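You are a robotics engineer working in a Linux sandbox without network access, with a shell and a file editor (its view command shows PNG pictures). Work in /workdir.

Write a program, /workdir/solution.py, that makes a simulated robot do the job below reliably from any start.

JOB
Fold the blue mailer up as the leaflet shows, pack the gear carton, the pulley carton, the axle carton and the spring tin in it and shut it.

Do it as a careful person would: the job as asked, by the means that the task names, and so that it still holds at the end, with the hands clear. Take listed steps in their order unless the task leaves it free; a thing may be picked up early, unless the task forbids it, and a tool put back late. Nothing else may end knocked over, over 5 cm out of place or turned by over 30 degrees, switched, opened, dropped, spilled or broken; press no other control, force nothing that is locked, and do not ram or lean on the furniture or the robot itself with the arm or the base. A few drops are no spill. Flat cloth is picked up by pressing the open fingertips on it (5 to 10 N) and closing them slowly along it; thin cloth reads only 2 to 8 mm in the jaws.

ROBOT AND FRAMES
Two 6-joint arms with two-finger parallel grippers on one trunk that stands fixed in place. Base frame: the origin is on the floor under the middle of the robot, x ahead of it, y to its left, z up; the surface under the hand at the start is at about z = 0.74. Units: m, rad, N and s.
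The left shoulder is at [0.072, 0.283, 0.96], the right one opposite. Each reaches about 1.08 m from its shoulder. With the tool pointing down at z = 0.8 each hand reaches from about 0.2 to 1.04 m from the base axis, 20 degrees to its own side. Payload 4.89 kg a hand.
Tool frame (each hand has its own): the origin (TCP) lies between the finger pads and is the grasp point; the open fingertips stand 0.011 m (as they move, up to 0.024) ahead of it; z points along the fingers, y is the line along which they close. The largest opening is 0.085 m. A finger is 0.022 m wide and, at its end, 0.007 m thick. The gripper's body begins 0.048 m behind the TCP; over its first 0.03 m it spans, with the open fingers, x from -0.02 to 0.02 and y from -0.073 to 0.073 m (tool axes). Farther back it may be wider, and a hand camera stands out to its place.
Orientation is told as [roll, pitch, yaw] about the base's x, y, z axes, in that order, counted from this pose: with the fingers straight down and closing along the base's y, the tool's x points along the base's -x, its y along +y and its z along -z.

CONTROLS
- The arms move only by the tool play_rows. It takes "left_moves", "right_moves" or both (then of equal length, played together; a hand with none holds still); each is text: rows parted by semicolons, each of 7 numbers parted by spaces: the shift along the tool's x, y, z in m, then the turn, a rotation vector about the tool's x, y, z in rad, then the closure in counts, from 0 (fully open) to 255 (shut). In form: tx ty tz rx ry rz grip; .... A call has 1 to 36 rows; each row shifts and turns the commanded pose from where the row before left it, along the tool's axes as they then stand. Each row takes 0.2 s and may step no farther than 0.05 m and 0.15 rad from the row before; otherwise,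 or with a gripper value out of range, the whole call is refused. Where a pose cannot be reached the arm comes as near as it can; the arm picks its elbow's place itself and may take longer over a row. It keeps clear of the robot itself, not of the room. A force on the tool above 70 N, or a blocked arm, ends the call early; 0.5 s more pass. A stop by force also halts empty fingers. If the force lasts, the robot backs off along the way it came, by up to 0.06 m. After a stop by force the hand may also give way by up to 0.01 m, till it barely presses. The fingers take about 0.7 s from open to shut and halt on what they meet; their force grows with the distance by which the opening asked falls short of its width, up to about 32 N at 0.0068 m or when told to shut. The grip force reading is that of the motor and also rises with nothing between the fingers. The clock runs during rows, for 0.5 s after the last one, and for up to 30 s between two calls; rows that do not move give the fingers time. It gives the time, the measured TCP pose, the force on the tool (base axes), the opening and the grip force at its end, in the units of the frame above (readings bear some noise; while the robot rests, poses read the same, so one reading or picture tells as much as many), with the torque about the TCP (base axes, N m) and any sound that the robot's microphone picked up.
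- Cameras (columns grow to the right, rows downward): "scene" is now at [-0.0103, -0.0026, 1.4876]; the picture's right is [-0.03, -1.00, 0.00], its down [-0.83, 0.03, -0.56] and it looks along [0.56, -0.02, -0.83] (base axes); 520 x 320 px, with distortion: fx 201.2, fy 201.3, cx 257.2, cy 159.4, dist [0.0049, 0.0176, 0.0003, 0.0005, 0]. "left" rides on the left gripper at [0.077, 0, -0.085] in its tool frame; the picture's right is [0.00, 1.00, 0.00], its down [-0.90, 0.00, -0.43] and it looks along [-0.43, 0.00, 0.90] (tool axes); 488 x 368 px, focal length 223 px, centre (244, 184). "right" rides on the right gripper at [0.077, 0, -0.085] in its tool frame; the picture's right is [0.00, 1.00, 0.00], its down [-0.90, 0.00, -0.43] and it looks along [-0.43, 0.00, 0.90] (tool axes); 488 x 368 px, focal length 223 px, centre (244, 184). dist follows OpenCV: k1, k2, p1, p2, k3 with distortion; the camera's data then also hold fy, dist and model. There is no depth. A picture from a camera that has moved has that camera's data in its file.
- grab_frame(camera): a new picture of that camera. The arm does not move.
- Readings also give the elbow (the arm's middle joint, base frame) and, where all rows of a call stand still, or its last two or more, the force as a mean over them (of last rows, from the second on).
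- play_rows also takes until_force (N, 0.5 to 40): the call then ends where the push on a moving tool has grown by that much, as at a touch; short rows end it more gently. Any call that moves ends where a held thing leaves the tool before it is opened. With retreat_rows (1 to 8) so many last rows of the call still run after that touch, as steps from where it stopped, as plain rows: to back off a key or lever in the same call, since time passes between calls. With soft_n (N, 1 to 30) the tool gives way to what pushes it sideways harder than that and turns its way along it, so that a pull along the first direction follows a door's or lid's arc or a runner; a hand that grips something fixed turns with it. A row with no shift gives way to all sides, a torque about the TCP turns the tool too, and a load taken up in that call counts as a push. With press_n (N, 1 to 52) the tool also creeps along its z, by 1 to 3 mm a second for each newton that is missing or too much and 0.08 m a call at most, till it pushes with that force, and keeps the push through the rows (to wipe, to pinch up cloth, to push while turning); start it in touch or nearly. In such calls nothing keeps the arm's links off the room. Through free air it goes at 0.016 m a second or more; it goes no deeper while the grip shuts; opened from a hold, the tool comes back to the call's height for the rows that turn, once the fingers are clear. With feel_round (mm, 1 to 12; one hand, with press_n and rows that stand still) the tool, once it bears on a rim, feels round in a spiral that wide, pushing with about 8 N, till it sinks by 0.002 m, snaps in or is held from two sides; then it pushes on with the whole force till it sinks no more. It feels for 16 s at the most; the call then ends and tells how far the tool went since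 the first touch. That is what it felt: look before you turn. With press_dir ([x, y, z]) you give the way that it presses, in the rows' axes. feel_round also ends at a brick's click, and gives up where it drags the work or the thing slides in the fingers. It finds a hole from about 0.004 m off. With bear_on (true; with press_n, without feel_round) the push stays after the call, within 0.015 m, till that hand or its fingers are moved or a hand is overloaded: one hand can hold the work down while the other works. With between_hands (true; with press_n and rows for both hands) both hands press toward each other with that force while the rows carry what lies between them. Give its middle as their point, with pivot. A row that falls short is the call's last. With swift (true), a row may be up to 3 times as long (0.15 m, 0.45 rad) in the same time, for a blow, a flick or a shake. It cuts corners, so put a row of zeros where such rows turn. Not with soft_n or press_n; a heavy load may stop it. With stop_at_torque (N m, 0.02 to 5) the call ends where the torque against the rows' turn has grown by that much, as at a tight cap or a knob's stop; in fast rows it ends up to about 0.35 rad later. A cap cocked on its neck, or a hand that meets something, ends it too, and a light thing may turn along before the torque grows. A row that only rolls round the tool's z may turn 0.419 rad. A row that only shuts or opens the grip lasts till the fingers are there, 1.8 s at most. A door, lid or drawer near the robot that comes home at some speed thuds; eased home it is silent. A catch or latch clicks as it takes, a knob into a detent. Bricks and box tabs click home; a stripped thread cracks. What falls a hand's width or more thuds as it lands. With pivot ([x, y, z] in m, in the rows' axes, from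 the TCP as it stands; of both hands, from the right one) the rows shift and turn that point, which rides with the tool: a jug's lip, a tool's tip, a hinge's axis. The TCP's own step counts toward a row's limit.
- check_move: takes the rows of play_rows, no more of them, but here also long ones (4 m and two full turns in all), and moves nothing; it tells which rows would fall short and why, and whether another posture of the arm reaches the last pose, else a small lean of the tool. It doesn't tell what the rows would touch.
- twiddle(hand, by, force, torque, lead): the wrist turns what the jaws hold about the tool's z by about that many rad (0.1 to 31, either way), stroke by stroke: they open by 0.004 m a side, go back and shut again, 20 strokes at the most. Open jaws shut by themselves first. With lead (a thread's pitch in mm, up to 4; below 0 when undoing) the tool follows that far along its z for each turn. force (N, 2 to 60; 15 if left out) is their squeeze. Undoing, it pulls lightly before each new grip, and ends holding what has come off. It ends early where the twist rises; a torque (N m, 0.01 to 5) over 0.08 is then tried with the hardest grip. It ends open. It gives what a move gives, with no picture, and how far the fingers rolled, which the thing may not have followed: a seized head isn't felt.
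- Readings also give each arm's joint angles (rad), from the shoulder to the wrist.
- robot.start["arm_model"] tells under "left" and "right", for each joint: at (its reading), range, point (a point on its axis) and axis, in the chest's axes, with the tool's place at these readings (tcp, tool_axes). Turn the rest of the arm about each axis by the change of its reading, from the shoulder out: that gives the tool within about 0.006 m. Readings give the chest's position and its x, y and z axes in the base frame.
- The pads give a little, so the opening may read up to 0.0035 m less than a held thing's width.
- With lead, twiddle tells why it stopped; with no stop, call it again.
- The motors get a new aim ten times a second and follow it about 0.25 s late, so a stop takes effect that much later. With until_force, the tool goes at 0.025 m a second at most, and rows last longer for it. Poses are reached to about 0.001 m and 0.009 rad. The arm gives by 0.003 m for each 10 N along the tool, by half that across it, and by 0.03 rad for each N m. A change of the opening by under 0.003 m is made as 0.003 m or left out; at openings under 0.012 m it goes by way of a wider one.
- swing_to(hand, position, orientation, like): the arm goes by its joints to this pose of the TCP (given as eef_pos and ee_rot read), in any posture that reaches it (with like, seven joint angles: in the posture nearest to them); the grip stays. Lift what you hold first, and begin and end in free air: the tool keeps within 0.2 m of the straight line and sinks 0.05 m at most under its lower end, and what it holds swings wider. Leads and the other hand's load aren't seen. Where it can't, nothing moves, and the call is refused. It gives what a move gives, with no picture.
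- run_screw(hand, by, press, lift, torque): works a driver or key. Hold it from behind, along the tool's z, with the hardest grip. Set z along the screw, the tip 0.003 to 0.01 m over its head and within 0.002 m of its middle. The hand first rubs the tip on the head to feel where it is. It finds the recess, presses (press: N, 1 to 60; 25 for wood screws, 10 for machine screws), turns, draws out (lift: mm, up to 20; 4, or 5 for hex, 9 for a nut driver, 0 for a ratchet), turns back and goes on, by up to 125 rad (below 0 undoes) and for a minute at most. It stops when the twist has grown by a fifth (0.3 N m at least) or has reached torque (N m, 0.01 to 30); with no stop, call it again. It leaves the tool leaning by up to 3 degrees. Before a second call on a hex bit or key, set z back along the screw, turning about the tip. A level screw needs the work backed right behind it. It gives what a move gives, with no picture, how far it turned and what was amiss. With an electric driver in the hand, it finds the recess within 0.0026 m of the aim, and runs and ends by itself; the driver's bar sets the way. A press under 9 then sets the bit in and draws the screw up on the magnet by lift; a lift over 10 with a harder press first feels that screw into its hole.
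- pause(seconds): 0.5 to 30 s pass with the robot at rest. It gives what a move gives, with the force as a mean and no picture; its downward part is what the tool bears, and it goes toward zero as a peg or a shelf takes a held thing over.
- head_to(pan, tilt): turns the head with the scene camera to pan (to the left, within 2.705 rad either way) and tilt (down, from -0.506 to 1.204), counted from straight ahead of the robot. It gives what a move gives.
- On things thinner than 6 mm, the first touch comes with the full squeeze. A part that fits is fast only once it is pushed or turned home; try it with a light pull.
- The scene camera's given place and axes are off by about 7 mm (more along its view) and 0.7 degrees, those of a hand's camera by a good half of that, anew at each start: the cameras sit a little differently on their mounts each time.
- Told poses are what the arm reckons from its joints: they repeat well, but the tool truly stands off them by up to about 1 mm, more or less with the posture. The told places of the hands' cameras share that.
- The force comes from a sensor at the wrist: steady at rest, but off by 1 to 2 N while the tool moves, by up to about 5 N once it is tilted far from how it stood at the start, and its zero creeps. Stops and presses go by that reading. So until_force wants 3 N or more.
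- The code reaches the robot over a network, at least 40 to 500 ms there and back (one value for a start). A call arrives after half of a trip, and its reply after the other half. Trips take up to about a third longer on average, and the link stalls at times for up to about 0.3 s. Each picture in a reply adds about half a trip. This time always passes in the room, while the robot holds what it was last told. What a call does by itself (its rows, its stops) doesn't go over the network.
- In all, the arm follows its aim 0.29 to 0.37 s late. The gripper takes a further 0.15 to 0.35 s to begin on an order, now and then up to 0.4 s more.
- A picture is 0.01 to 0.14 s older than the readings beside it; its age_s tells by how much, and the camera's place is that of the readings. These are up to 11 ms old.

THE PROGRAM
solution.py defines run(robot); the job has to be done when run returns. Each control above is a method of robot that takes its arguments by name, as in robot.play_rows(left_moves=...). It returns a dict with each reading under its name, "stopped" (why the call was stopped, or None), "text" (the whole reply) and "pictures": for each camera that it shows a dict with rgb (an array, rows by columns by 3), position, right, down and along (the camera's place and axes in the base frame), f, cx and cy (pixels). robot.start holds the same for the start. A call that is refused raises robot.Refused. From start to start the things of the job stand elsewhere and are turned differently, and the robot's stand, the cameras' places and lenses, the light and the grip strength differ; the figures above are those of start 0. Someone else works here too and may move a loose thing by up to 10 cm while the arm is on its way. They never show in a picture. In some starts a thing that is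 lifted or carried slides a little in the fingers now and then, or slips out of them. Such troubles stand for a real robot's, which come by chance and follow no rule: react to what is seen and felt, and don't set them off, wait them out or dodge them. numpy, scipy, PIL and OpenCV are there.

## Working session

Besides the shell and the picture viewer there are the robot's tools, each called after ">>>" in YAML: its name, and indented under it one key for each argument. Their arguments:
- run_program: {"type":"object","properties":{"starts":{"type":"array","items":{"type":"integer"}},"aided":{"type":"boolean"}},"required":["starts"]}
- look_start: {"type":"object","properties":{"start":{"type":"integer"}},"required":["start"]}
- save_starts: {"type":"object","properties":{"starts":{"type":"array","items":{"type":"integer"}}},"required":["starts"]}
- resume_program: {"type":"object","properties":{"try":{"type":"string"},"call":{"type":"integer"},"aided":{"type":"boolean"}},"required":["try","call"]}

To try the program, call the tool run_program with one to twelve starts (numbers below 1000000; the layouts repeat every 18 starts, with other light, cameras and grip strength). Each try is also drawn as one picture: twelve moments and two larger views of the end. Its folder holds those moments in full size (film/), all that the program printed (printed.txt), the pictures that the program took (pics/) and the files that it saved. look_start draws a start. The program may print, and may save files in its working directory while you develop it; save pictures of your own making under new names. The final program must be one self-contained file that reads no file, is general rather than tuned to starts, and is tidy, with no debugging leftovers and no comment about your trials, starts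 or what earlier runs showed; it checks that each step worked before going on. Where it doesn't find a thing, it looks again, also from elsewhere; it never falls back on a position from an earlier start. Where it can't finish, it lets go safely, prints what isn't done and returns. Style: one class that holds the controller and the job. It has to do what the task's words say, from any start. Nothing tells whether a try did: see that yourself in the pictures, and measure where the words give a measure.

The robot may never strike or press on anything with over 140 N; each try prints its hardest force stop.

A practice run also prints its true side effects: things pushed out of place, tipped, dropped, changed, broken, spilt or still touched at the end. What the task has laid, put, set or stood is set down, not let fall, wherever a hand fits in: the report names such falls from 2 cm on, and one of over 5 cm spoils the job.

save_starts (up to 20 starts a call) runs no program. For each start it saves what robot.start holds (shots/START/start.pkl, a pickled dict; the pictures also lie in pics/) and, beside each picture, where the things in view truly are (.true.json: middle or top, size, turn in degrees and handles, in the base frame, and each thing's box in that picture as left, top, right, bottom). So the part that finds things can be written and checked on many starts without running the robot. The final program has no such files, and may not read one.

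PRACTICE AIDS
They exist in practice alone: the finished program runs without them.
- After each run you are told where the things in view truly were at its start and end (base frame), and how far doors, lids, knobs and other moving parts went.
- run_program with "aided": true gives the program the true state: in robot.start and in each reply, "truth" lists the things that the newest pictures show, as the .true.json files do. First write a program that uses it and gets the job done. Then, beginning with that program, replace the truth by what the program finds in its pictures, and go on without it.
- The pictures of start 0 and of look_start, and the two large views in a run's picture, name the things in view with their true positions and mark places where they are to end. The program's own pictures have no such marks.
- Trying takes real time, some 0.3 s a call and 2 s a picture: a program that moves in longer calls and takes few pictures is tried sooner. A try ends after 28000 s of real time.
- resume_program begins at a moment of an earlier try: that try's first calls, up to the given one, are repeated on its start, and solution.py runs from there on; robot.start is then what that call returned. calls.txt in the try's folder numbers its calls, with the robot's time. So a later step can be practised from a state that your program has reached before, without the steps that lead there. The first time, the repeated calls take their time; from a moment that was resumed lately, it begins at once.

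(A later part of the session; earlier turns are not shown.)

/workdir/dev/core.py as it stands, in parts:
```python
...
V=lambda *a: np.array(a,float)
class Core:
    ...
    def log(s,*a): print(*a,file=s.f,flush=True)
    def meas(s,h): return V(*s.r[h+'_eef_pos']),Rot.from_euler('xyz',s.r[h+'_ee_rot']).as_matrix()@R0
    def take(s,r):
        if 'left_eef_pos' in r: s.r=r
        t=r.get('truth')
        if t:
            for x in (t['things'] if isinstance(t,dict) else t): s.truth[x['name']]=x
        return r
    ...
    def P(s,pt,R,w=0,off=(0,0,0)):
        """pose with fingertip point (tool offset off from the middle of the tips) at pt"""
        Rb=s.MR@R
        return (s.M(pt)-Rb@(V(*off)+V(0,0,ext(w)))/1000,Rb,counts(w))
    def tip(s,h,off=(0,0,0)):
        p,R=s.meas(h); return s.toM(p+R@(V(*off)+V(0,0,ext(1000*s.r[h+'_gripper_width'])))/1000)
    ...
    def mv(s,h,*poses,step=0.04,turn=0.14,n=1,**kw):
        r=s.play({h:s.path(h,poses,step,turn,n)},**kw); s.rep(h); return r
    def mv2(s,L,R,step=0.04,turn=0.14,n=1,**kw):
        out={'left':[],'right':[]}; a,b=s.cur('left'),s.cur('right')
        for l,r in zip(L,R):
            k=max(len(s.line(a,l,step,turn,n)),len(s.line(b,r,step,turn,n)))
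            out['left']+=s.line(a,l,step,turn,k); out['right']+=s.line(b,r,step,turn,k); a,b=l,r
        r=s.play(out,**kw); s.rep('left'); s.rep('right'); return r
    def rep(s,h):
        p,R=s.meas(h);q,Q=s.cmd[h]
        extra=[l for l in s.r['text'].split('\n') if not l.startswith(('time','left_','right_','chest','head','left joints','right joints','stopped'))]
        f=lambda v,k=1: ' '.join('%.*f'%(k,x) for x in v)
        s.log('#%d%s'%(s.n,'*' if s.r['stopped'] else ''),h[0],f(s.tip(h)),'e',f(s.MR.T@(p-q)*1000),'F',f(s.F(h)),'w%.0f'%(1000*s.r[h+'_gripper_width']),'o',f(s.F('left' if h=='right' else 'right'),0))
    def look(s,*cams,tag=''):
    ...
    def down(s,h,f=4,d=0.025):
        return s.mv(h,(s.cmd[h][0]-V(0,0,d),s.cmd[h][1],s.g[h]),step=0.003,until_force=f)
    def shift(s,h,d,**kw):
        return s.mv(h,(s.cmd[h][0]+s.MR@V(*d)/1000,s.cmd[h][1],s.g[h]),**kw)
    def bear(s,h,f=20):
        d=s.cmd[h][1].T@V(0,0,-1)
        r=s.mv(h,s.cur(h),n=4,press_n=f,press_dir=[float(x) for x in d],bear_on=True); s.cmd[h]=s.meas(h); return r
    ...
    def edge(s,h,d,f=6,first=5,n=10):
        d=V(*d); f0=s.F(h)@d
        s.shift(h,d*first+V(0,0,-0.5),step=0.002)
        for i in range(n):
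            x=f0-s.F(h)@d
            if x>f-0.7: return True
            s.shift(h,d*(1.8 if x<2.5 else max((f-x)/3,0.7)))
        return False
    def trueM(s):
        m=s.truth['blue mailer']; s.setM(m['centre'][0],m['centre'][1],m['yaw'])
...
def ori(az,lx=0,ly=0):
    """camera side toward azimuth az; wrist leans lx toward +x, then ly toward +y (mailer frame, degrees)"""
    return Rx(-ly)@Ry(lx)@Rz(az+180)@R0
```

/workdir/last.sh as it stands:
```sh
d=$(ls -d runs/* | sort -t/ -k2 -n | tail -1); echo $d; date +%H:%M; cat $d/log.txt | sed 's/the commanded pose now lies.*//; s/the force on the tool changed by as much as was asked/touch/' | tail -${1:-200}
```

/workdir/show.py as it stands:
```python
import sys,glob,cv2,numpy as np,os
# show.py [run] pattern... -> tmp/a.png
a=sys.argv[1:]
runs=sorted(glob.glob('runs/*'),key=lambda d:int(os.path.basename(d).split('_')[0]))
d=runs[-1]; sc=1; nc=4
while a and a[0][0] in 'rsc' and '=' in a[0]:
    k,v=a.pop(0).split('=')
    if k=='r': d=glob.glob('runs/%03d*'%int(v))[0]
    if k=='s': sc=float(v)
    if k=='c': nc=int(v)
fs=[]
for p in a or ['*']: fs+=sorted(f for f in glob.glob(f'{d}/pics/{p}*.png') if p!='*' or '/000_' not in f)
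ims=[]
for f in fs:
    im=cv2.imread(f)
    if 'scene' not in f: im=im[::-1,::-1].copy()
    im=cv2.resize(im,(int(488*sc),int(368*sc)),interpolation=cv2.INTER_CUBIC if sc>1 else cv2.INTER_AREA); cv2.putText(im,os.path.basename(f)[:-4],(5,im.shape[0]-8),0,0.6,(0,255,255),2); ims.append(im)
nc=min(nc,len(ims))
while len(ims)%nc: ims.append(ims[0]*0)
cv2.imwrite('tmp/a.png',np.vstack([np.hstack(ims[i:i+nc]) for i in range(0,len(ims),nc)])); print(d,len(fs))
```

```bash
cd /workdir
python3 - <<'E'
s=open('dev/core.py').read()
s=s.replace("    def trueM(s):","""    def free(s,h,d=25):
        s.cmd[h]=s.meas(h); s.shift(h,(0,0,d)); s.cmd[h]=s.meas(h)
    def hold(s,h,x,y,R,w=0,f=40,z=20):
        s.mv(h,s.P((x,y,max(z,s.tip(h)[2])),R,w),s.P((x,y,z),R,w)); s.down(h); s.bear(h,f)
    def trueM(s):""")
open('dev/core.py','w').write(s)
E
cat > dev/e2.py <<'E'
def run(robot):
    s=Core(robot); s.trueM(); L,R='left','right'
    RL=ori(90,0,25); X=20
    s.mv2([s.P((X,25,100),RL,60)],[s.P((X,-152,100),ori(-90))])
    s.hold(L,X,25,RL,60)
    RR,w,off=ori(-90),0,(-11,0,0)
    s.mv(R,s.P((X,-129,40),RR,w,off),s.P((X,-129,9),RR,w,off))
    s.down(R); z=s.tip(R,off)[2]; s.log('table',z)
    s.edge(R,(0,1,0),f=11)
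    t=s.tip(R,off); s.log('edge',t); r=-61.5-t[1]-3.5
    def arc(a,r): return V(X,-61.5-r*np.cos(a*D),1.5+r*np.sin(a*D))
    def at(a,r,d,lean=0): return s.P(arc(a,r)-V(0,0,d),ori(-90,0,-lean),w,off)
    s.mv(R,*[at(b,r,1.8) for b in np.linspace(0,30,10)[1:]])
    s.look(R,tag=30)
    if s.truth['blue mailer front wall']['now']<20: return
    s.mv(R,at(40,r,4),at(50,r,7),at(60,r,10),n=2);s.look(R,tag=60)
    def on(a): return s.P(arc(a,50)+V(0,-np.sin(a*D),-np.cos(a*D))*1.5,ori(-90,0,-min(15,max(0,a-90)/2)),w,off)
    for top in (90,110,130,150,170):
        s.mv(R,*[on(a) for a in np.arange(80,top+1,10)],n=2); s.look(R,tag=top)
        s.mv(R,*[on(a) for a in np.arange(top-10,79,-10)],s.P((X,-115,30),RR,w,off),n=1); s.look(R,tag='free')
    robot.pause(seconds=15); s.look(R,tag='waited')
    s.mv(R,*[on(a) for a in np.arange(80,91,10)],n=2); s.look(R,tag=90)
    s.mv(R,*[on(a) for a in np.arange(100,171,10)],n=2); s.look(R,tag=170); s.take(robot.pause(seconds=15)); s.rep(R)
    s.mv(R,*[on(a) for a in np.arange(160,79,-10)],s.P((X,-115,30),RR,w,off),n=1); s.look(R,tag='free')
    s.look('scene')
E
cat dev/core.py dev/e2.py > solution.py
```

```text
(no output)
```

>>> run_program:
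  starts: [10]
  aided: true

```text
start 10: the program ran to its end; ended at 21 s after 11 calls; force stops 0; side effects: mailer is still touched; picture: runs/015_start10/film.png
truly, at the start (base frame, m): blue mailer middle [0.585, -0.127, 0.741], turned -53.0 degrees; gear carton middle [0.314, -0.01, 0.749], turned 73.0 degrees; blue mailer inside top [0.589, -0.124, 0.743], turned -53.0 degrees; pulley carton middle [0.357, 0.105, 0.749], turned -82.0 degrees; axle carton middle [0.559, 0.129, 0.748], turned -146.0 degrees; spring tin middle [0.44, 0.225, 0.749], turned -146.0 degrees; blue mailer front wall middle [0.512, -0.183, 0.741], turned to 0.0 degrees (shut 90.0, open 0.0); blue mailer right front ear middle [0.593, -0.288, 0.741], turned to -0.0 degrees (shut 90.0, open 0.0); blue mailer left front ear middle [0.432, -0.077, 0.741], turned to -0.0 degrees (shut 90.0, open 0.0); blue mailer right outer wall middle [0.671, -0.238, 0.741], turned to 0.0 degrees (shut 90.0, open 0.0); blue mailer left outer wall middle [0.5, -0.016, 0.741], turned to 0.0 degrees (shut 90.0, open 0.0); blue mailer back wall middle [0.659, -0.07, 0.741], turned to -0.0 degrees (shut 90.0, open 0.0); blue mailer left lid wing middle [0.66, 0.081, 0.741], turned to 0.0 degrees (shut 90.0, open 0.0); blue mailer right wall top middle [0.692, -0.266, 0.741], turned to 0.0 degrees (shut 90.0, open 0.0); blue mailer left wall top middle [0.479, 0.012, 0.741], turned to 0.0 degrees (shut 90.0, open 0.0); blue mailer left back ear middle [0.578, 0.034, 0.741], turned to 0.0 degrees (shut 90.0, open 0.0)
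truly, at the end (base frame, m): blue mailer middle [0.586, -0.127, 0.741], turned -53.0 degrees; gear carton middle [0.314, -0.01, 0.749], turned 73.0 degrees; blue mailer inside top [0.589, -0.124, 0.743], turned -53.0 degrees; pulley carton middle [0.357, 0.105, 0.749], turned -82.0 degrees; axle carton middle [0.559, 0.129, 0.748], turned -146.0 degrees; spring tin middle [0.44, 0.225, 0.749], turned -146.0 degrees; blue mailer front wall middle [0.513, -0.183, 0.741], turned to -0.0 degrees (shut 90.0, open 0.0); blue mailer back wall middle [0.66, -0.07, 0.741], turned to 0.0 degrees (shut 90.0, open 0.0); blue mailer right outer wall middle [0.671, -0.238, 0.741], turned to 0.0 degrees (shut 90.0, open 0.0); blue mailer right back ear middle [0.74, -0.176, 0.741], turned to 0.0 degrees (shut 90.0, open 0.0); blue mailer right front ear middle [0.594, -0.288, 0.742], turned to 0.0 degrees (shut 90.0, open 0.0); blue mailer lid middle [0.733, -0.015, 0.742], turned to -0.0 degrees (shut 90.0, open 0.0); blue mailer right wall top middle [0.693, -0.266, 0.742], turned to -0.0 degrees (shut 90.0, open 0.0); blue mailer left front ear middle [0.433, -0.077, 0.742], turned to 0.0 degrees (shut 90.0, open 0.0); blue mailer left outer wall middle [0.501, -0.016, 0.741], turned to 0.0 degrees (shut 90.0, open 0.0); blue mailer left back ear middle [0.579, 0.034, 0.742], turned to 0.0 degrees (shut 90.0, open 0.0)
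truly, parts that move: blue mailer front wall turns from 90 (shut) to 0 (open) degrees: 0 at the start, 0 to 0 on the way, -0 at the end; blue mailer right front ear turns from 90 (shut) to 0 (open) degrees: -0 at the start, -0 to -0 on the way, 0 at the end; blue mailer left front ear turns from 90 (shut) to 0 (open) degrees: -0 at the start, -0 to -0 on the way, 0 at the end; blue mailer right outer wall turns from 90 (shut) to 0 (open) degrees: 0 at the start, 0 to 0 on the way, 0 at the end; blue mailer left outer wall turns from 90 (shut) to 0 (open) degrees: 0 at the start, 0 to 0 on the way, 0 at the end; blue mailer back wall turns from 90 (shut) to 0 (open) degrees: -0 at the start, -0 to -0 on the way, 0 at the end; blue mailer left lid wing turns from 90 (shut) to 0 (open) degrees: 0 at the start, 0 to 0 on the way, 0 at the end; blue mailer right wall top turns from 90 (shut) to 0 (open) degrees: 0 at the start, 0 to 0 on the way, -0 at the end
```

```bash
cd /workdir; sh last.sh | cut -c1-220; python3 show.py c=6 s=0.6
```

```text
runs/015_start10
16:22
#1 l 20.5 24.7 100.2 e 0.5 -0.4 0.1 F -0.3 0.2 0.4 w60 o -0 0 -0
#1 r 20.2 -152.1 99.9 e 0.3 -0.2 -0.1 F -0.2 0.4 -0.4 w0 o -0 0 0
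#2 l 20.3 25.0 20.6 e 0.3 0.0 0.5 F 0.2 0.2 0.6 w60 o -0 1 -1
#3* l 20.6 25.2 7.2 e 0.6 0.1 0.0 F 0.1 0.7 1.5 w60 o -0 1 -1
#4 l 21.8 25.3 6.6 e 1.8 -0.0 -1.3 F -6.3 -5.2 37.7 w63 o -0 1 -0
#5 r 20.4 -139.6 9.1 e 0.4 0.2 0.1 F 0.1 0.3 0.3 w0 o -6 -5 40
#6* r 20.0 -139.4 -0.3 e 0.0 0.4 0.0 F -0.4 -0.1 1.4 w0 o -6 -5 40
table -0.23355939732228048
#7 r 20.2 -134.6 -0.6 e 0.2 0.2 0.2 F 0.5 -0.3 1.3 w0 o -6 -5 40
#8 r 20.1 -134.5 -0.6 e 0.1 -1.4 0.2 F 0.7 -5.2 2.2 w0 o -6 -5 40
#9 r 20.1 -134.5 -0.6 e 0.1 -3.1 0.2 F -0.6 -11.7 4.1 w0 o -6 -5 39
edge [  20.0925 -123.4686   -0.6547]
#10 r 20.0 -122.3 28.9 e 0.0 0.6 -0.0 F 0.0 0.0 -0.6 w0 o -6 -4 40
LOOK #11 30 ('right',) {} ([0.586, -0.127, 0.741], -53.0, 0)
runs/015_start10 1
```

```bash
cd /workdir; cat > dev/e2.py <<'E'
def run(robot):
    s=Core(robot); s.trueM(); L,R='left','right'
    RL=ori(90,0,35); X=20
    s.mv2([s.P((X,25,100),RL,60)],[s.P((X,-152,100),ori(0))])
    s.hold(L,X,25,RL,60)
    RR,w,off=ori(0,0,-6),40,(0,20,0)
    s.mv(R,s.P((X,-129,40),RR,w,off),s.P((X,-129,9),RR,w,off))
    s.down(R); z=s.tip(R,off)[2]; s.log('table',z)
    s.edge(R,(0,1,0),f=10)
    t=s.tip(R,off); s.log('edge',t); r=-61.5-t[1]-3.3
    def arc(a,r): return V(X,-61.5-r*np.cos(a*D),1.5+r*np.sin(a*D))
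    def at(a,r,d,lean=6): return s.P(arc(a,r)-V(0,0,d),ori(0,0,-lean),w,off)
    s.mv(R,*[at(b,r+b/15,1+b/20) for b in np.linspace(0,39,14)[1:]])
    s.look(R,tag=39)
    if s.truth['blue mailer front wall']['now']<20: return
    s.mv(R,at(50,64,6),at(60,64,9),n=2);s.look(R,tag=60)
    def on(a):
        w=np.interp(a,[80,110],[40,25])
        return s.P(arc(a,52)+V(0,-np.sin(a*D),-np.cos(a*D))*1.5,ori(0,0,-15),w,(0,w/2,0))
    back=lambda top:[on(a) for a in np.arange(top-10,79,-10)]+[s.P((X,-112,35),ori(0,0,-15),w,off)]
    for top in (90,110,130,150,170):
        s.mv(R,*[on(a) for a in np.arange(80,top+1,10)],n=2); s.look(R,tag=top)
        s.mv(R,*back(top),n=1); s.look(R,tag='free')
    robot.pause(seconds=15); s.look(R,tag='waited')
    s.mv(R,*[on(a) for a in np.arange(80,91,10)],n=2); s.look(R,tag=90)
    s.mv(R,*[on(a) for a in np.arange(100,171,10)],n=2); s.look(R,tag=170); s.take(robot.pause(seconds=15)); s.rep(R)
    s.mv(R,*back(170),n=1); s.look(R,tag='free')
    s.look('scene')
E
cat dev/core.py dev/e2.py > solution.py
```

```text
(no output)
```

>>> run_program:
  starts: [10]
  aided: true

```text
start 10: the program ran to its end; ended at 24 s after 13 calls; force stops 0; side effects: mailer is still touched; picture: runs/016_start10/film.png
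truly, at the start (base frame, m): blue mailer middle [0.585, -0.127, 0.741], turned -53.0 degrees; gear carton middle [0.314, -0.01, 0.749], turned 73.0 degrees; blue mailer inside top [0.589, -0.124, 0.743], turned -53.0 degrees; pulley carton middle [0.357, 0.105, 0.749], turned -82.0 degrees; axle carton middle [0.559, 0.129, 0.748], turned -146.0 degrees; spring tin middle [0.44, 0.225, 0.749], turned -146.0 degrees; blue mailer front wall middle [0.512, -0.183, 0.741], turned to 0.0 degrees (shut 90.0, open 0.0); blue mailer right front ear middle [0.593, -0.288, 0.741], turned to -0.0 degrees (shut 90.0, open 0.0); blue mailer left front ear middle [0.432, -0.077, 0.741], turned to -0.0 degrees (shut 90.0, open 0.0); blue mailer right outer wall middle [0.671, -0.238, 0.741], turned to 0.0 degrees (shut 90.0, open 0.0); blue mailer left outer wall middle [0.5, -0.016, 0.741], turned to 0.0 degrees (shut 90.0, open 0.0); blue mailer back wall middle [0.659, -0.07, 0.741], turned to -0.0 degrees (shut 90.0, open 0.0); blue mailer left lid wing middle [0.66, 0.081, 0.741], turned to 0.0 degrees (shut 90.0, open 0.0); blue mailer right wall top middle [0.692, -0.266, 0.741], turned to 0.0 degrees (shut 90.0, open 0.0); blue mailer left wall top middle [0.479, 0.012, 0.741], turned to 0.0 degrees (shut 90.0, open 0.0); blue mailer left back ear middle [0.578, 0.034, 0.741], turned to 0.0 degrees (shut 90.0, open 0.0)
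truly, at the end (base frame, m): blue mailer middle [0.586, -0.127, 0.741], turned -53.0 degrees; gear carton middle [0.314, -0.01, 0.749], turned 73.0 degrees; blue mailer inside top [0.589, -0.124, 0.743], turned -53.0 degrees; pulley carton middle [0.357, 0.105, 0.749], turned -82.0 degrees; axle carton middle [0.559, 0.129, 0.748], turned -146.0 degrees; spring tin middle [0.44, 0.225, 0.749], turned -146.0 degrees; blue mailer front wall middle [0.512, -0.183, 0.741], turned to -0.0 degrees (shut 90.0, open 0.0); blue mailer back wall middle [0.66, -0.07, 0.741], turned to 0.0 degrees (shut 90.0, open 0.0); blue mailer right outer wall middle [0.671, -0.238, 0.741], turned to 0.0 degrees (shut 90.0, open 0.0); blue mailer right back ear middle [0.739, -0.176, 0.741], turned to 0.0 degrees (shut 90.0, open 0.0); blue mailer right front ear middle [0.594, -0.288, 0.741], turned to 0.0 degrees (shut 90.0, open 0.0); blue mailer lid middle [0.732, -0.015, 0.742], turned to -0.0 degrees (shut 90.0, open 0.0); blue mailer right wall top middle [0.692, -0.266, 0.742], turned to -0.0 degrees (shut 90.0, open 0.0); blue mailer left front ear middle [0.433, -0.078, 0.742], turned to 0.0 degrees (shut 90.0, open 0.0); blue mailer left back ear middle [0.578, 0.034, 0.742], turned to 0.0 degrees (shut 90.0, open 0.0); blue mailer left outer wall middle [0.501, -0.016, 0.742], turned to 0.0 degrees (shut 90.0, open 0.0)
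truly, parts that move: blue mailer front wall turns from 90 (shut) to 0 (open) degrees: 0 at the start, 0 to 0 on the way, -0 at the end; blue mailer right front ear turns from 90 (shut) to 0 (open) degrees: -0 at the start, -0 to -0 on the way, 0 at the end; blue mailer left front ear turns from 90 (shut) to 0 (open) degrees: -0 at the start, -0 to -0 on the way, 0 at the end; blue mailer right outer wall turns from 90 (shut) to 0 (open) degrees: 0 at the start, 0 to 0 on the way, 0 at the end; blue mailer left outer wall turns from 90 (shut) to 0 (open) degrees: 0 at the start, 0 to 0 on the way, 0 at the end; blue mailer back wall turns from 90 (shut) to 0 (open) degrees: -0 at the start, -0 to -0 on the way, 0 at the end; blue mailer left lid wing turns from 90 (shut) to 0 (open) degrees: 0 at the start, 0 to 0 on the way, 0 at the end; blue mailer right wall top turns from 90 (shut) to 0 (open) degrees: 0 at the start, 0 to 0 on the way, -0 at the end
```

```bash
cd /workdir; sh last.sh | cut -c1-220; python3 show.py c=6 s=0.6
```

```text
runs/016_start10
16:24
#1 l 20.4 24.1 99.8 e 0.4 -1.0 -0.3 F -0.3 0.5 0.1 w60 o -0 -0 -1
#1 r 20.0 -152.5 99.6 e 0.2 -0.5 -0.4 F -0.2 -0.3 -0.7 w0 o -0 0 0
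#2 l 20.4 24.5 20.0 e 0.4 -0.5 -0.1 F 0.5 0.4 0.4 w60 o -0 0 -0
#3* l 20.1 24.5 8.9 e 0.1 -0.6 0.0 F 0.2 0.3 1.7 w60 o -0 0 -0
#4 l 21.3 24.7 8.4 e 1.4 -0.6 -1.1 F -5.8 -6.7 39.3 w63 o -0 0 -0
#5 r 20.0 -108.9 10.9 e 0.1 0.2 -0.2 F -0.1 -0.6 0.0 w40 o -7 -7 40
#6* r 19.5 -109.4 2.5 e -0.4 -0.2 0.0 F -0.1 -0.2 1.1 w40 o -7 -7 40
table 0.4509888379510274
#7 r 20.2 -104.8 2.2 e 0.3 -0.6 0.2 F 0.1 -0.7 0.6 w40 o -7 -7 40
#8 r 19.9 -103.4 2.4 e -0.0 -1.0 0.4 F 0.3 -1.5 1.0 w40 o -6 -7 40
#9 r 19.9 -103.0 2.4 e 0.0 -2.3 0.3 F 0.9 -4.7 2.1 w41 o -6 -7 40
#10 r 19.8 -102.6 2.3 e -0.1 -3.6 0.2 F 2.3 -8.9 3.4 w41 o -6 -6 40
#11 r 19.9 -102.3 2.2 e -0.1 -3.9 0.1 F 0.6 -10.5 4.2 w42 o -6 -6 39
edge [  19.8065 -122.2193    0.4347]
#12 r 20.2 -88.4 38.4 e 0.3 -0.1 -0.1 F 0.5 -0.2 -1.0 w40 o -6 -6 40
LOOK #13 39 ('right',) {} ([0.586, -0.127, 0.741], -53.0, 0)
runs/016_start10 1
```

```bash
cd /workdir; cat > dev/e2.py <<'E'
def run(robot):
    s=Core(robot); s.trueM(); L,R='left','right'
    RL=ori(90,0,35); X=30
    s.mv2([s.P((X,25,100),RL,60)],[s.P((X,-152,100),ori(0))])
    s.hold(L,X,25,RL,60,f=45)
    RR,w,off=ori(0,0,0),0,(0,-5.5,0)
    s.mv(R,s.P((X,-129,40),RR,w,off),s.P((X,-129,9),RR,w,off))
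    s.down(R); z=s.tip(R,off)[2]; s.log('table',z)
    s.edge(R,(0,1,0),f=14)
    t=s.tip(R,off); s.log('edge',t); r=-61.5-t[1]-4.5
    def arc(a,r): return V(X,-61.5-r*np.cos(a*D),1.5+r*np.sin(a*D))
    def at(a,r,d,lean=0): return s.P(arc(a,r)-V(0,0,d),ori(0,0,-lean),w,off)
    for a in (6,12,18,24,32,40):
        s.mv(R,*[at(b,r,2+b/20) for b in (a-3,a)])
        s.look(R,tag=a)
    if s.truth['blue mailer front wall']['now']<20: return
    s.mv(R,at(50,62,6),at(60,62,9),n=2);s.look(R,tag=60)
    def on(a):
        return s.P(arc(a,52)+V(0,-np.sin(a*D),-np.cos(a*D))*1.5,ori(0,0,-np.interp(a,[70,110],[0,15])),w,off)
    back=lambda top:[on(a) for a in np.arange(top-10,79,-10)]+[s.P((X,-112,40),RR,w,off)]
    for top in (90,110,130,150,170):
        s.mv(R,*[on(a) for a in np.arange(80,top+1,10)],n=2); s.look(R,tag=top)
        s.mv(R,*back(top),n=1); s.look(R,tag='free')
    robot.pause(seconds=15); s.look(R,tag='waited')
    s.mv(R,*[on(a) for a in np.arange(80,91,10)],n=2); s.look(R,tag=90)
    s.mv(R,*[on(a) for a in np.arange(100,171,10)],n=2); s.look(R,tag=170); s.take(robot.pause(seconds=15)); s.rep(R)
    s.mv(R,*back(170),n=1); s.look(R,tag='free')
    s.look('scene')
E
cat dev/core.py dev/e2.py > solution.py
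```

```text
(no output)
```

>>> run_program:
  starts: [10]
  aided: true

```text
start 10: the program ran to its end; ended at 103 s after 54 calls; force stops 0; side effects: mailer is still touched; picture: runs/017_start10/film.png
truly, at the start (base frame, m): blue mailer middle [0.585, -0.127, 0.741], turned -53.0 degrees; gear carton middle [0.314, -0.01, 0.749], turned 73.0 degrees; blue mailer inside top [0.589, -0.124, 0.743], turned -53.0 degrees; pulley carton middle [0.357, 0.105, 0.749], turned -82.0 degrees; axle carton middle [0.559, 0.129, 0.748], turned -146.0 degrees; spring tin middle [0.44, 0.225, 0.749], turned -146.0 degrees; blue mailer front wall middle [0.512, -0.183, 0.741], turned to 0.0 degrees (shut 90.0, open 0.0); blue mailer right front ear middle [0.593, -0.288, 0.741], turned to -0.0 degrees (shut 90.0, open 0.0); blue mailer left front ear middle [0.432, -0.077, 0.741], turned to -0.0 degrees (shut 90.0, open 0.0); blue mailer right outer wall middle [0.671, -0.238, 0.741], turned to 0.0 degrees (shut 90.0, open 0.0); blue mailer left outer wall middle [0.5, -0.016, 0.741], turned to 0.0 degrees (shut 90.0, open 0.0); blue mailer back wall middle [0.659, -0.07, 0.741], turned to -0.0 degrees (shut 90.0, open 0.0); blue mailer left lid wing middle [0.66, 0.081, 0.741], turned to 0.0 degrees (shut 90.0, open 0.0); blue mailer right wall top middle [0.692, -0.266, 0.741], turned to 0.0 degrees (shut 90.0, open 0.0); blue mailer left wall top middle [0.479, 0.012, 0.741], turned to 0.0 degrees (shut 90.0, open 0.0); blue mailer left back ear middle [0.578, 0.034, 0.741], turned to 0.0 degrees (shut 90.0, open 0.0)
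truly, at the end (base frame, m): blue mailer middle [0.588, -0.126, 0.741], turned -52.0 degrees; gear carton middle [0.314, -0.01, 0.749], turned 73.0 degrees; blue mailer inside top [0.591, -0.124, 0.743], turned -52.0 degrees; pulley carton middle [0.357, 0.105, 0.749], turned -82.0 degrees; axle carton middle [0.559, 0.129, 0.748], turned -146.0 degrees; spring tin middle [0.44, 0.225, 0.749], turned -146.0 degrees; blue mailer back wall middle [0.662, -0.069, 0.741], turned to 0.0 degrees (shut 90.0, open 0.0); blue mailer front wall middle [0.542, -0.162, 0.773], turned to 96.3 degrees (shut 90.0, open 0.0); blue mailer right front ear middle [0.603, -0.272, 0.774], turned to -44.3 degrees (shut 90.0, open 0.0); blue mailer right outer wall middle [0.673, -0.237, 0.742], turned to 0.1 degrees (shut 90.0, open 0.0); blue mailer right back ear middle [0.741, -0.175, 0.742], turned to 0.0 degrees (shut 90.0, open 0.0); blue mailer right wall top middle [0.695, -0.265, 0.742], turned to -0.0 degrees (shut 90.0, open 0.0); blue mailer lid middle [0.734, -0.014, 0.742], turned to -0.0 degrees (shut 90.0, open 0.0); blue mailer left front ear middle [0.45, -0.075, 0.774], turned to -44.3 degrees (shut 90.0, open 0.0); blue mailer left back ear middle [0.579, 0.034, 0.742], turned to 0.0 degrees (shut 90.0, open 0.0); blue mailer left outer wall middle [0.502, -0.016, 0.742], turned to 0.0 degrees (shut 90.0, open 0.0)
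truly, parts that move: blue mailer front wall turns from 90 (shut) to 0 (open) degrees: 0 at the start, 0 to 160.8 on the way, 96.3 at the end; blue mailer right front ear turns from 90 (shut) to 0 (open) degrees: -0 at the start, -77.4 to -0 on the way, -44.3 at the end; blue mailer left front ear turns from 90 (shut) to 0 (open) degrees: -0 at the start, -77.4 to -0 on the way, -44.3 at the end; blue mailer right outer wall turns from 90 (shut) to 0 (open) degrees: 0 at the start, 0 to 0.1 on the way, 0.1 at the end; blue mailer left outer wall turns from 90 (shut) to 0 (open) degrees: 0 at the start, 0 to 0 on the way, 0 at the end; blue mailer back wall turns from 90 (shut) to 0 (open) degrees: -0 at the start, -0 to -0 on the way, 0 at the end; blue mailer left lid wing turns from 90 (shut) to 0 (open) degrees: 0 at the start, 0 to 0 on the way, 0 at the end; blue mailer right wall top turns from 90 (shut) to 0 (open) degrees: 0 at the start, 0 to 0 on the way, -0 at the end
```

```bash
cd /workdir; sh last.sh | cut -c1-220; python3 show.py c=6 s=0.6
```

```text
runs/017_start10
16:29
#1 l 30.2 24.5 100.2 e 0.3 -0.6 0.2 F -0.4 0.5 0.1 w60 o -0 -0 -1
#1 r 30.1 -151.3 99.8 e 0.2 0.7 -0.2 F -0.4 -0.3 -0.6 w0 o -0 1 0
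#2 l 29.6 24.5 20.3 e -0.4 -0.6 0.2 F 0.1 0.8 0.7 w60 o -0 0 -1
#3* l 30.2 24.9 9.0 e 0.2 -0.2 0.0 F 0.3 1.3 1.1 w60 o -1 0 -1
#4 l 31.4 25.0 8.4 e 1.5 -0.4 -1.4 F -5.6 -6.6 42.7 w63 o 0 -0 -1
#5 r 29.4 -134.1 8.8 e -0.4 0.4 -0.2 F -0.5 0.5 0.0 w0 o -5 -5 45
#6* r 29.1 -134.2 -0.5 e -0.8 0.3 0.0 F -0.7 -1.0 1.6 w0 o -5 -5 44
table -0.49969375063796395
#7 r 29.3 -129.7 -0.5 e -0.6 -0.1 0.5 F -1.2 -1.3 1.2 w0 o -4 -5 45
#8 r 29.2 -129.3 -0.5 e -0.6 -1.5 0.5 F 0.3 -5.7 1.4 w0 o -5 -5 44
#9 r 29.4 -128.4 -0.4 e -0.5 -3.5 0.6 F -0.5 -11.6 3.0 w0 o -5 -4 44
#10 r 29.5 -127.9 -0.2 e -0.4 -4.0 0.8 F 0.5 -15.6 3.3 w0 o -4 -4 44
edge [  29.4912 -122.3509   -0.2742]
#11 r 29.7 -127.2 3.6 e -0.2 -3.8 -1.5 F 1.9 -12.9 -1.2 w0 o -5 -4 44
LOOK #12 6 ('right',) {'fw': 3.7} ([0.586, -0.127, 0.741], -53.0, 0)
#13 r 29.8 -126.5 8.9 e -0.1 -4.0 -1.7 F 1.1 -13.7 -1.5 w0 o -4 -3 44
LOOK #14 12 ('right',) {'fw': 8.6} ([0.586, -0.127, 0.741], -52.0, 0)
#15 r 29.9 -125.2 14.4 e 0.0 -4.2 -1.6 F 0.7 -13.9 -2.2 w0 o -4 -3 44
LOOK #16 18 ('right',) {'fw': 13.7} ([0.586, -0.127, 0.741], -52.0, 0)
#17 r 29.8 -123.5 19.6 e -0.1 -4.6 -1.6 F 0.6 -13.8 -0.8 w0 o -4 -3 44
LOOK #18 24 ('right',) {'fw': 18.7} ([0.587, -0.127, 0.741], -52.0, 0)
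#19 r 30.0 -119.6 27.6 e 0.1 -4.4 -0.2 F 0.4 -15.2 1.5 w0 o -4 -2 44
LOOK #20 32 ('right',) {'fw': 26.7} ([0.587, -0.126, 0.741], -52.0, 0)
#21 r 30.2 -115.0 34.6 e 0.3 -4.5 0.9 F 0.1 -16.7 4.4 w0 o -3 -2 43
LOOK #22 40 ('right',) {'fw': 34.4} ([0.587, -0.126, 0.741], -52.0, 0)
#23 r 30.0 -101.5 49.2 e 0.2 -3.2 3.0 F -0.2 -13.2 9.4 w0 o -3 -2 43
LOOK #24 60 ('right',) {'fw': 52.7} ([0.587, -0.126, 0.741], -52.0, 0)
#25 r 29.6 -68.6 57.1 e -0.3 -0.2 4.3 F -3.3 -4.4 11.3 w0 o -3 -2 43
LOOK #26 90 ('right',) {'fw': 87.5} ([0.587, -0.126, 0.741], -52.0, 0)
#27 r 29.5 -116.7 40.0 e -0.4 0.8 0.0 F -0.2 0.2 0.1 w0 o -4 -2 44
LOOK #28 free ('right',) {'fw': 43.3} ([0.587, -0.126, 0.741], -52.0, 0)
#29 r 29.6 -49.4 54.0 e -0.4 0.9 4.5 F -1.2 -2.0 10.4 w0 o -4 -1 44
LOOK #30 110 ('right',) {'fw': 105.9} ([0.587, -0.126, 0.741], -52.0, 0)
#31 r 29.5 -116.9 39.4 e -0.4 0.6 -0.6 F -0.5 0.7 -0.4 w0 o -4 -1 44
LOOK #32 free ('right',) {'fw': 50.8} ([0.587, -0.126, 0.741], -52.0, 0)
#33 r 29.6 -34.7 41.8 e -0.2 -0.2 0.9 F -0.6 -3.1 2.2 w0 o -3 -2 44
LOOK #34 130 ('right',) {'fw': 125.6} ([0.587, -0.126, 0.741], -52.0, 0)
#35 r 29.8 -116.8 39.4 e -0.0 0.6 -0.6 F -0.2 0.3 -0.2 w0 o -4 -2 44
LOOK #36 free ('right',) {'fw': 64.2} ([0.587, -0.126, 0.741], -52.0, 0)
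#37 r 29.9 -23.4 30.6 e -0.0 -0.8 3.3 F -0.2 -7.4 10.3 w0 o -3 -2 44
LOOK #38 150 ('right',) {'fw': 142.7, 'rfe': -16.2, 'lfe': -16.2} ([0.587, -0.126, 0.741], -52.0, 0)
#39 r 29.1 -117.5 39.3 e -0.8 -0.1 -0.7 F -0.3 0.5 -0.8 w0 o -3 -2 44
LOOK #40 free ('right',) {'fw': 74.7, 'rfe': -3.8, 'lfe': -3.8} ([0.587, -0.126, 0.741], -52.0, 0)
#41 r 29.6 -16.7 17.6 e -0.3 -1.0 7.0 F -1.9 -6.3 17.6 w0 o -3 -0 44
LOOK #42 170 ('right',) {'fw': 160.6, 'rfe': -75.3, 'lfe': -75.3} ([0.587, -0.126, 0.741], -52.0, 0)
#43 r 29.1 -117.4 38.8 e -0.8 -0.1 -1.2 F -0.3 0.5 -0.5 w0 o -4 -0 46
LOOK #44 free ('right',) {'fw': 85.3, 'rfe': -36.1, 'lfe': -36.1} ([0.587, -0.126, 0.741], -52.0, 0)
LOOK #45 waited ('right',) {'fw': 85.3, 'rfe': -36.1, 'lfe': -36.1} ([0.587, -0.126, 0.741], -52.0, 0)
#46 r 29.8 -68.6 51.7 e -0.1 -0.1 -1.1 F 0.5 -0.7 0.0 w0 o -4 -1 46
LOOK #47 90 ('right',) {'fw': 92.4, 'rfe': -36.1, 'lfe': -36.1} ([0.587, -0.126, 0.741], -52.0, 0)
#48 r 29.6 -17.1 16.8 e -0.3 -1.4 6.2 F -0.3 -8.3 17.6 w0 o -3 -0 45
LOOK #49 170 ('right',) {'fw': 160.7, 'rfe': -76.3, 'lfe': -76.3} ([0.588, -0.126, 0.741], -52.0, 0)
#49 r 29.7 -16.9 16.7 e -0.3 -1.2 6.1 F 0.4 -7.2 17.3 w0 o -3 0 45
#50 r 29.9 -117.5 38.8 e 0.0 -0.2 -1.2 F -0.4 0.2 0.1 w0 o -4 -0 46
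LOOK #51 free ('right',) {'fw': 96.3, 'rfe': -44.3, 'lfe': -44.3} ([0.588, -0.126, 0.741], -52.0, 0)
LOOK #52  ('scene',) {'fw': 96.3, 'rfe': -44.3, 'lfe': -44.3} ([0.588, -0.126, 0.741], -52.0, 0)
runs/017_start10 22
```

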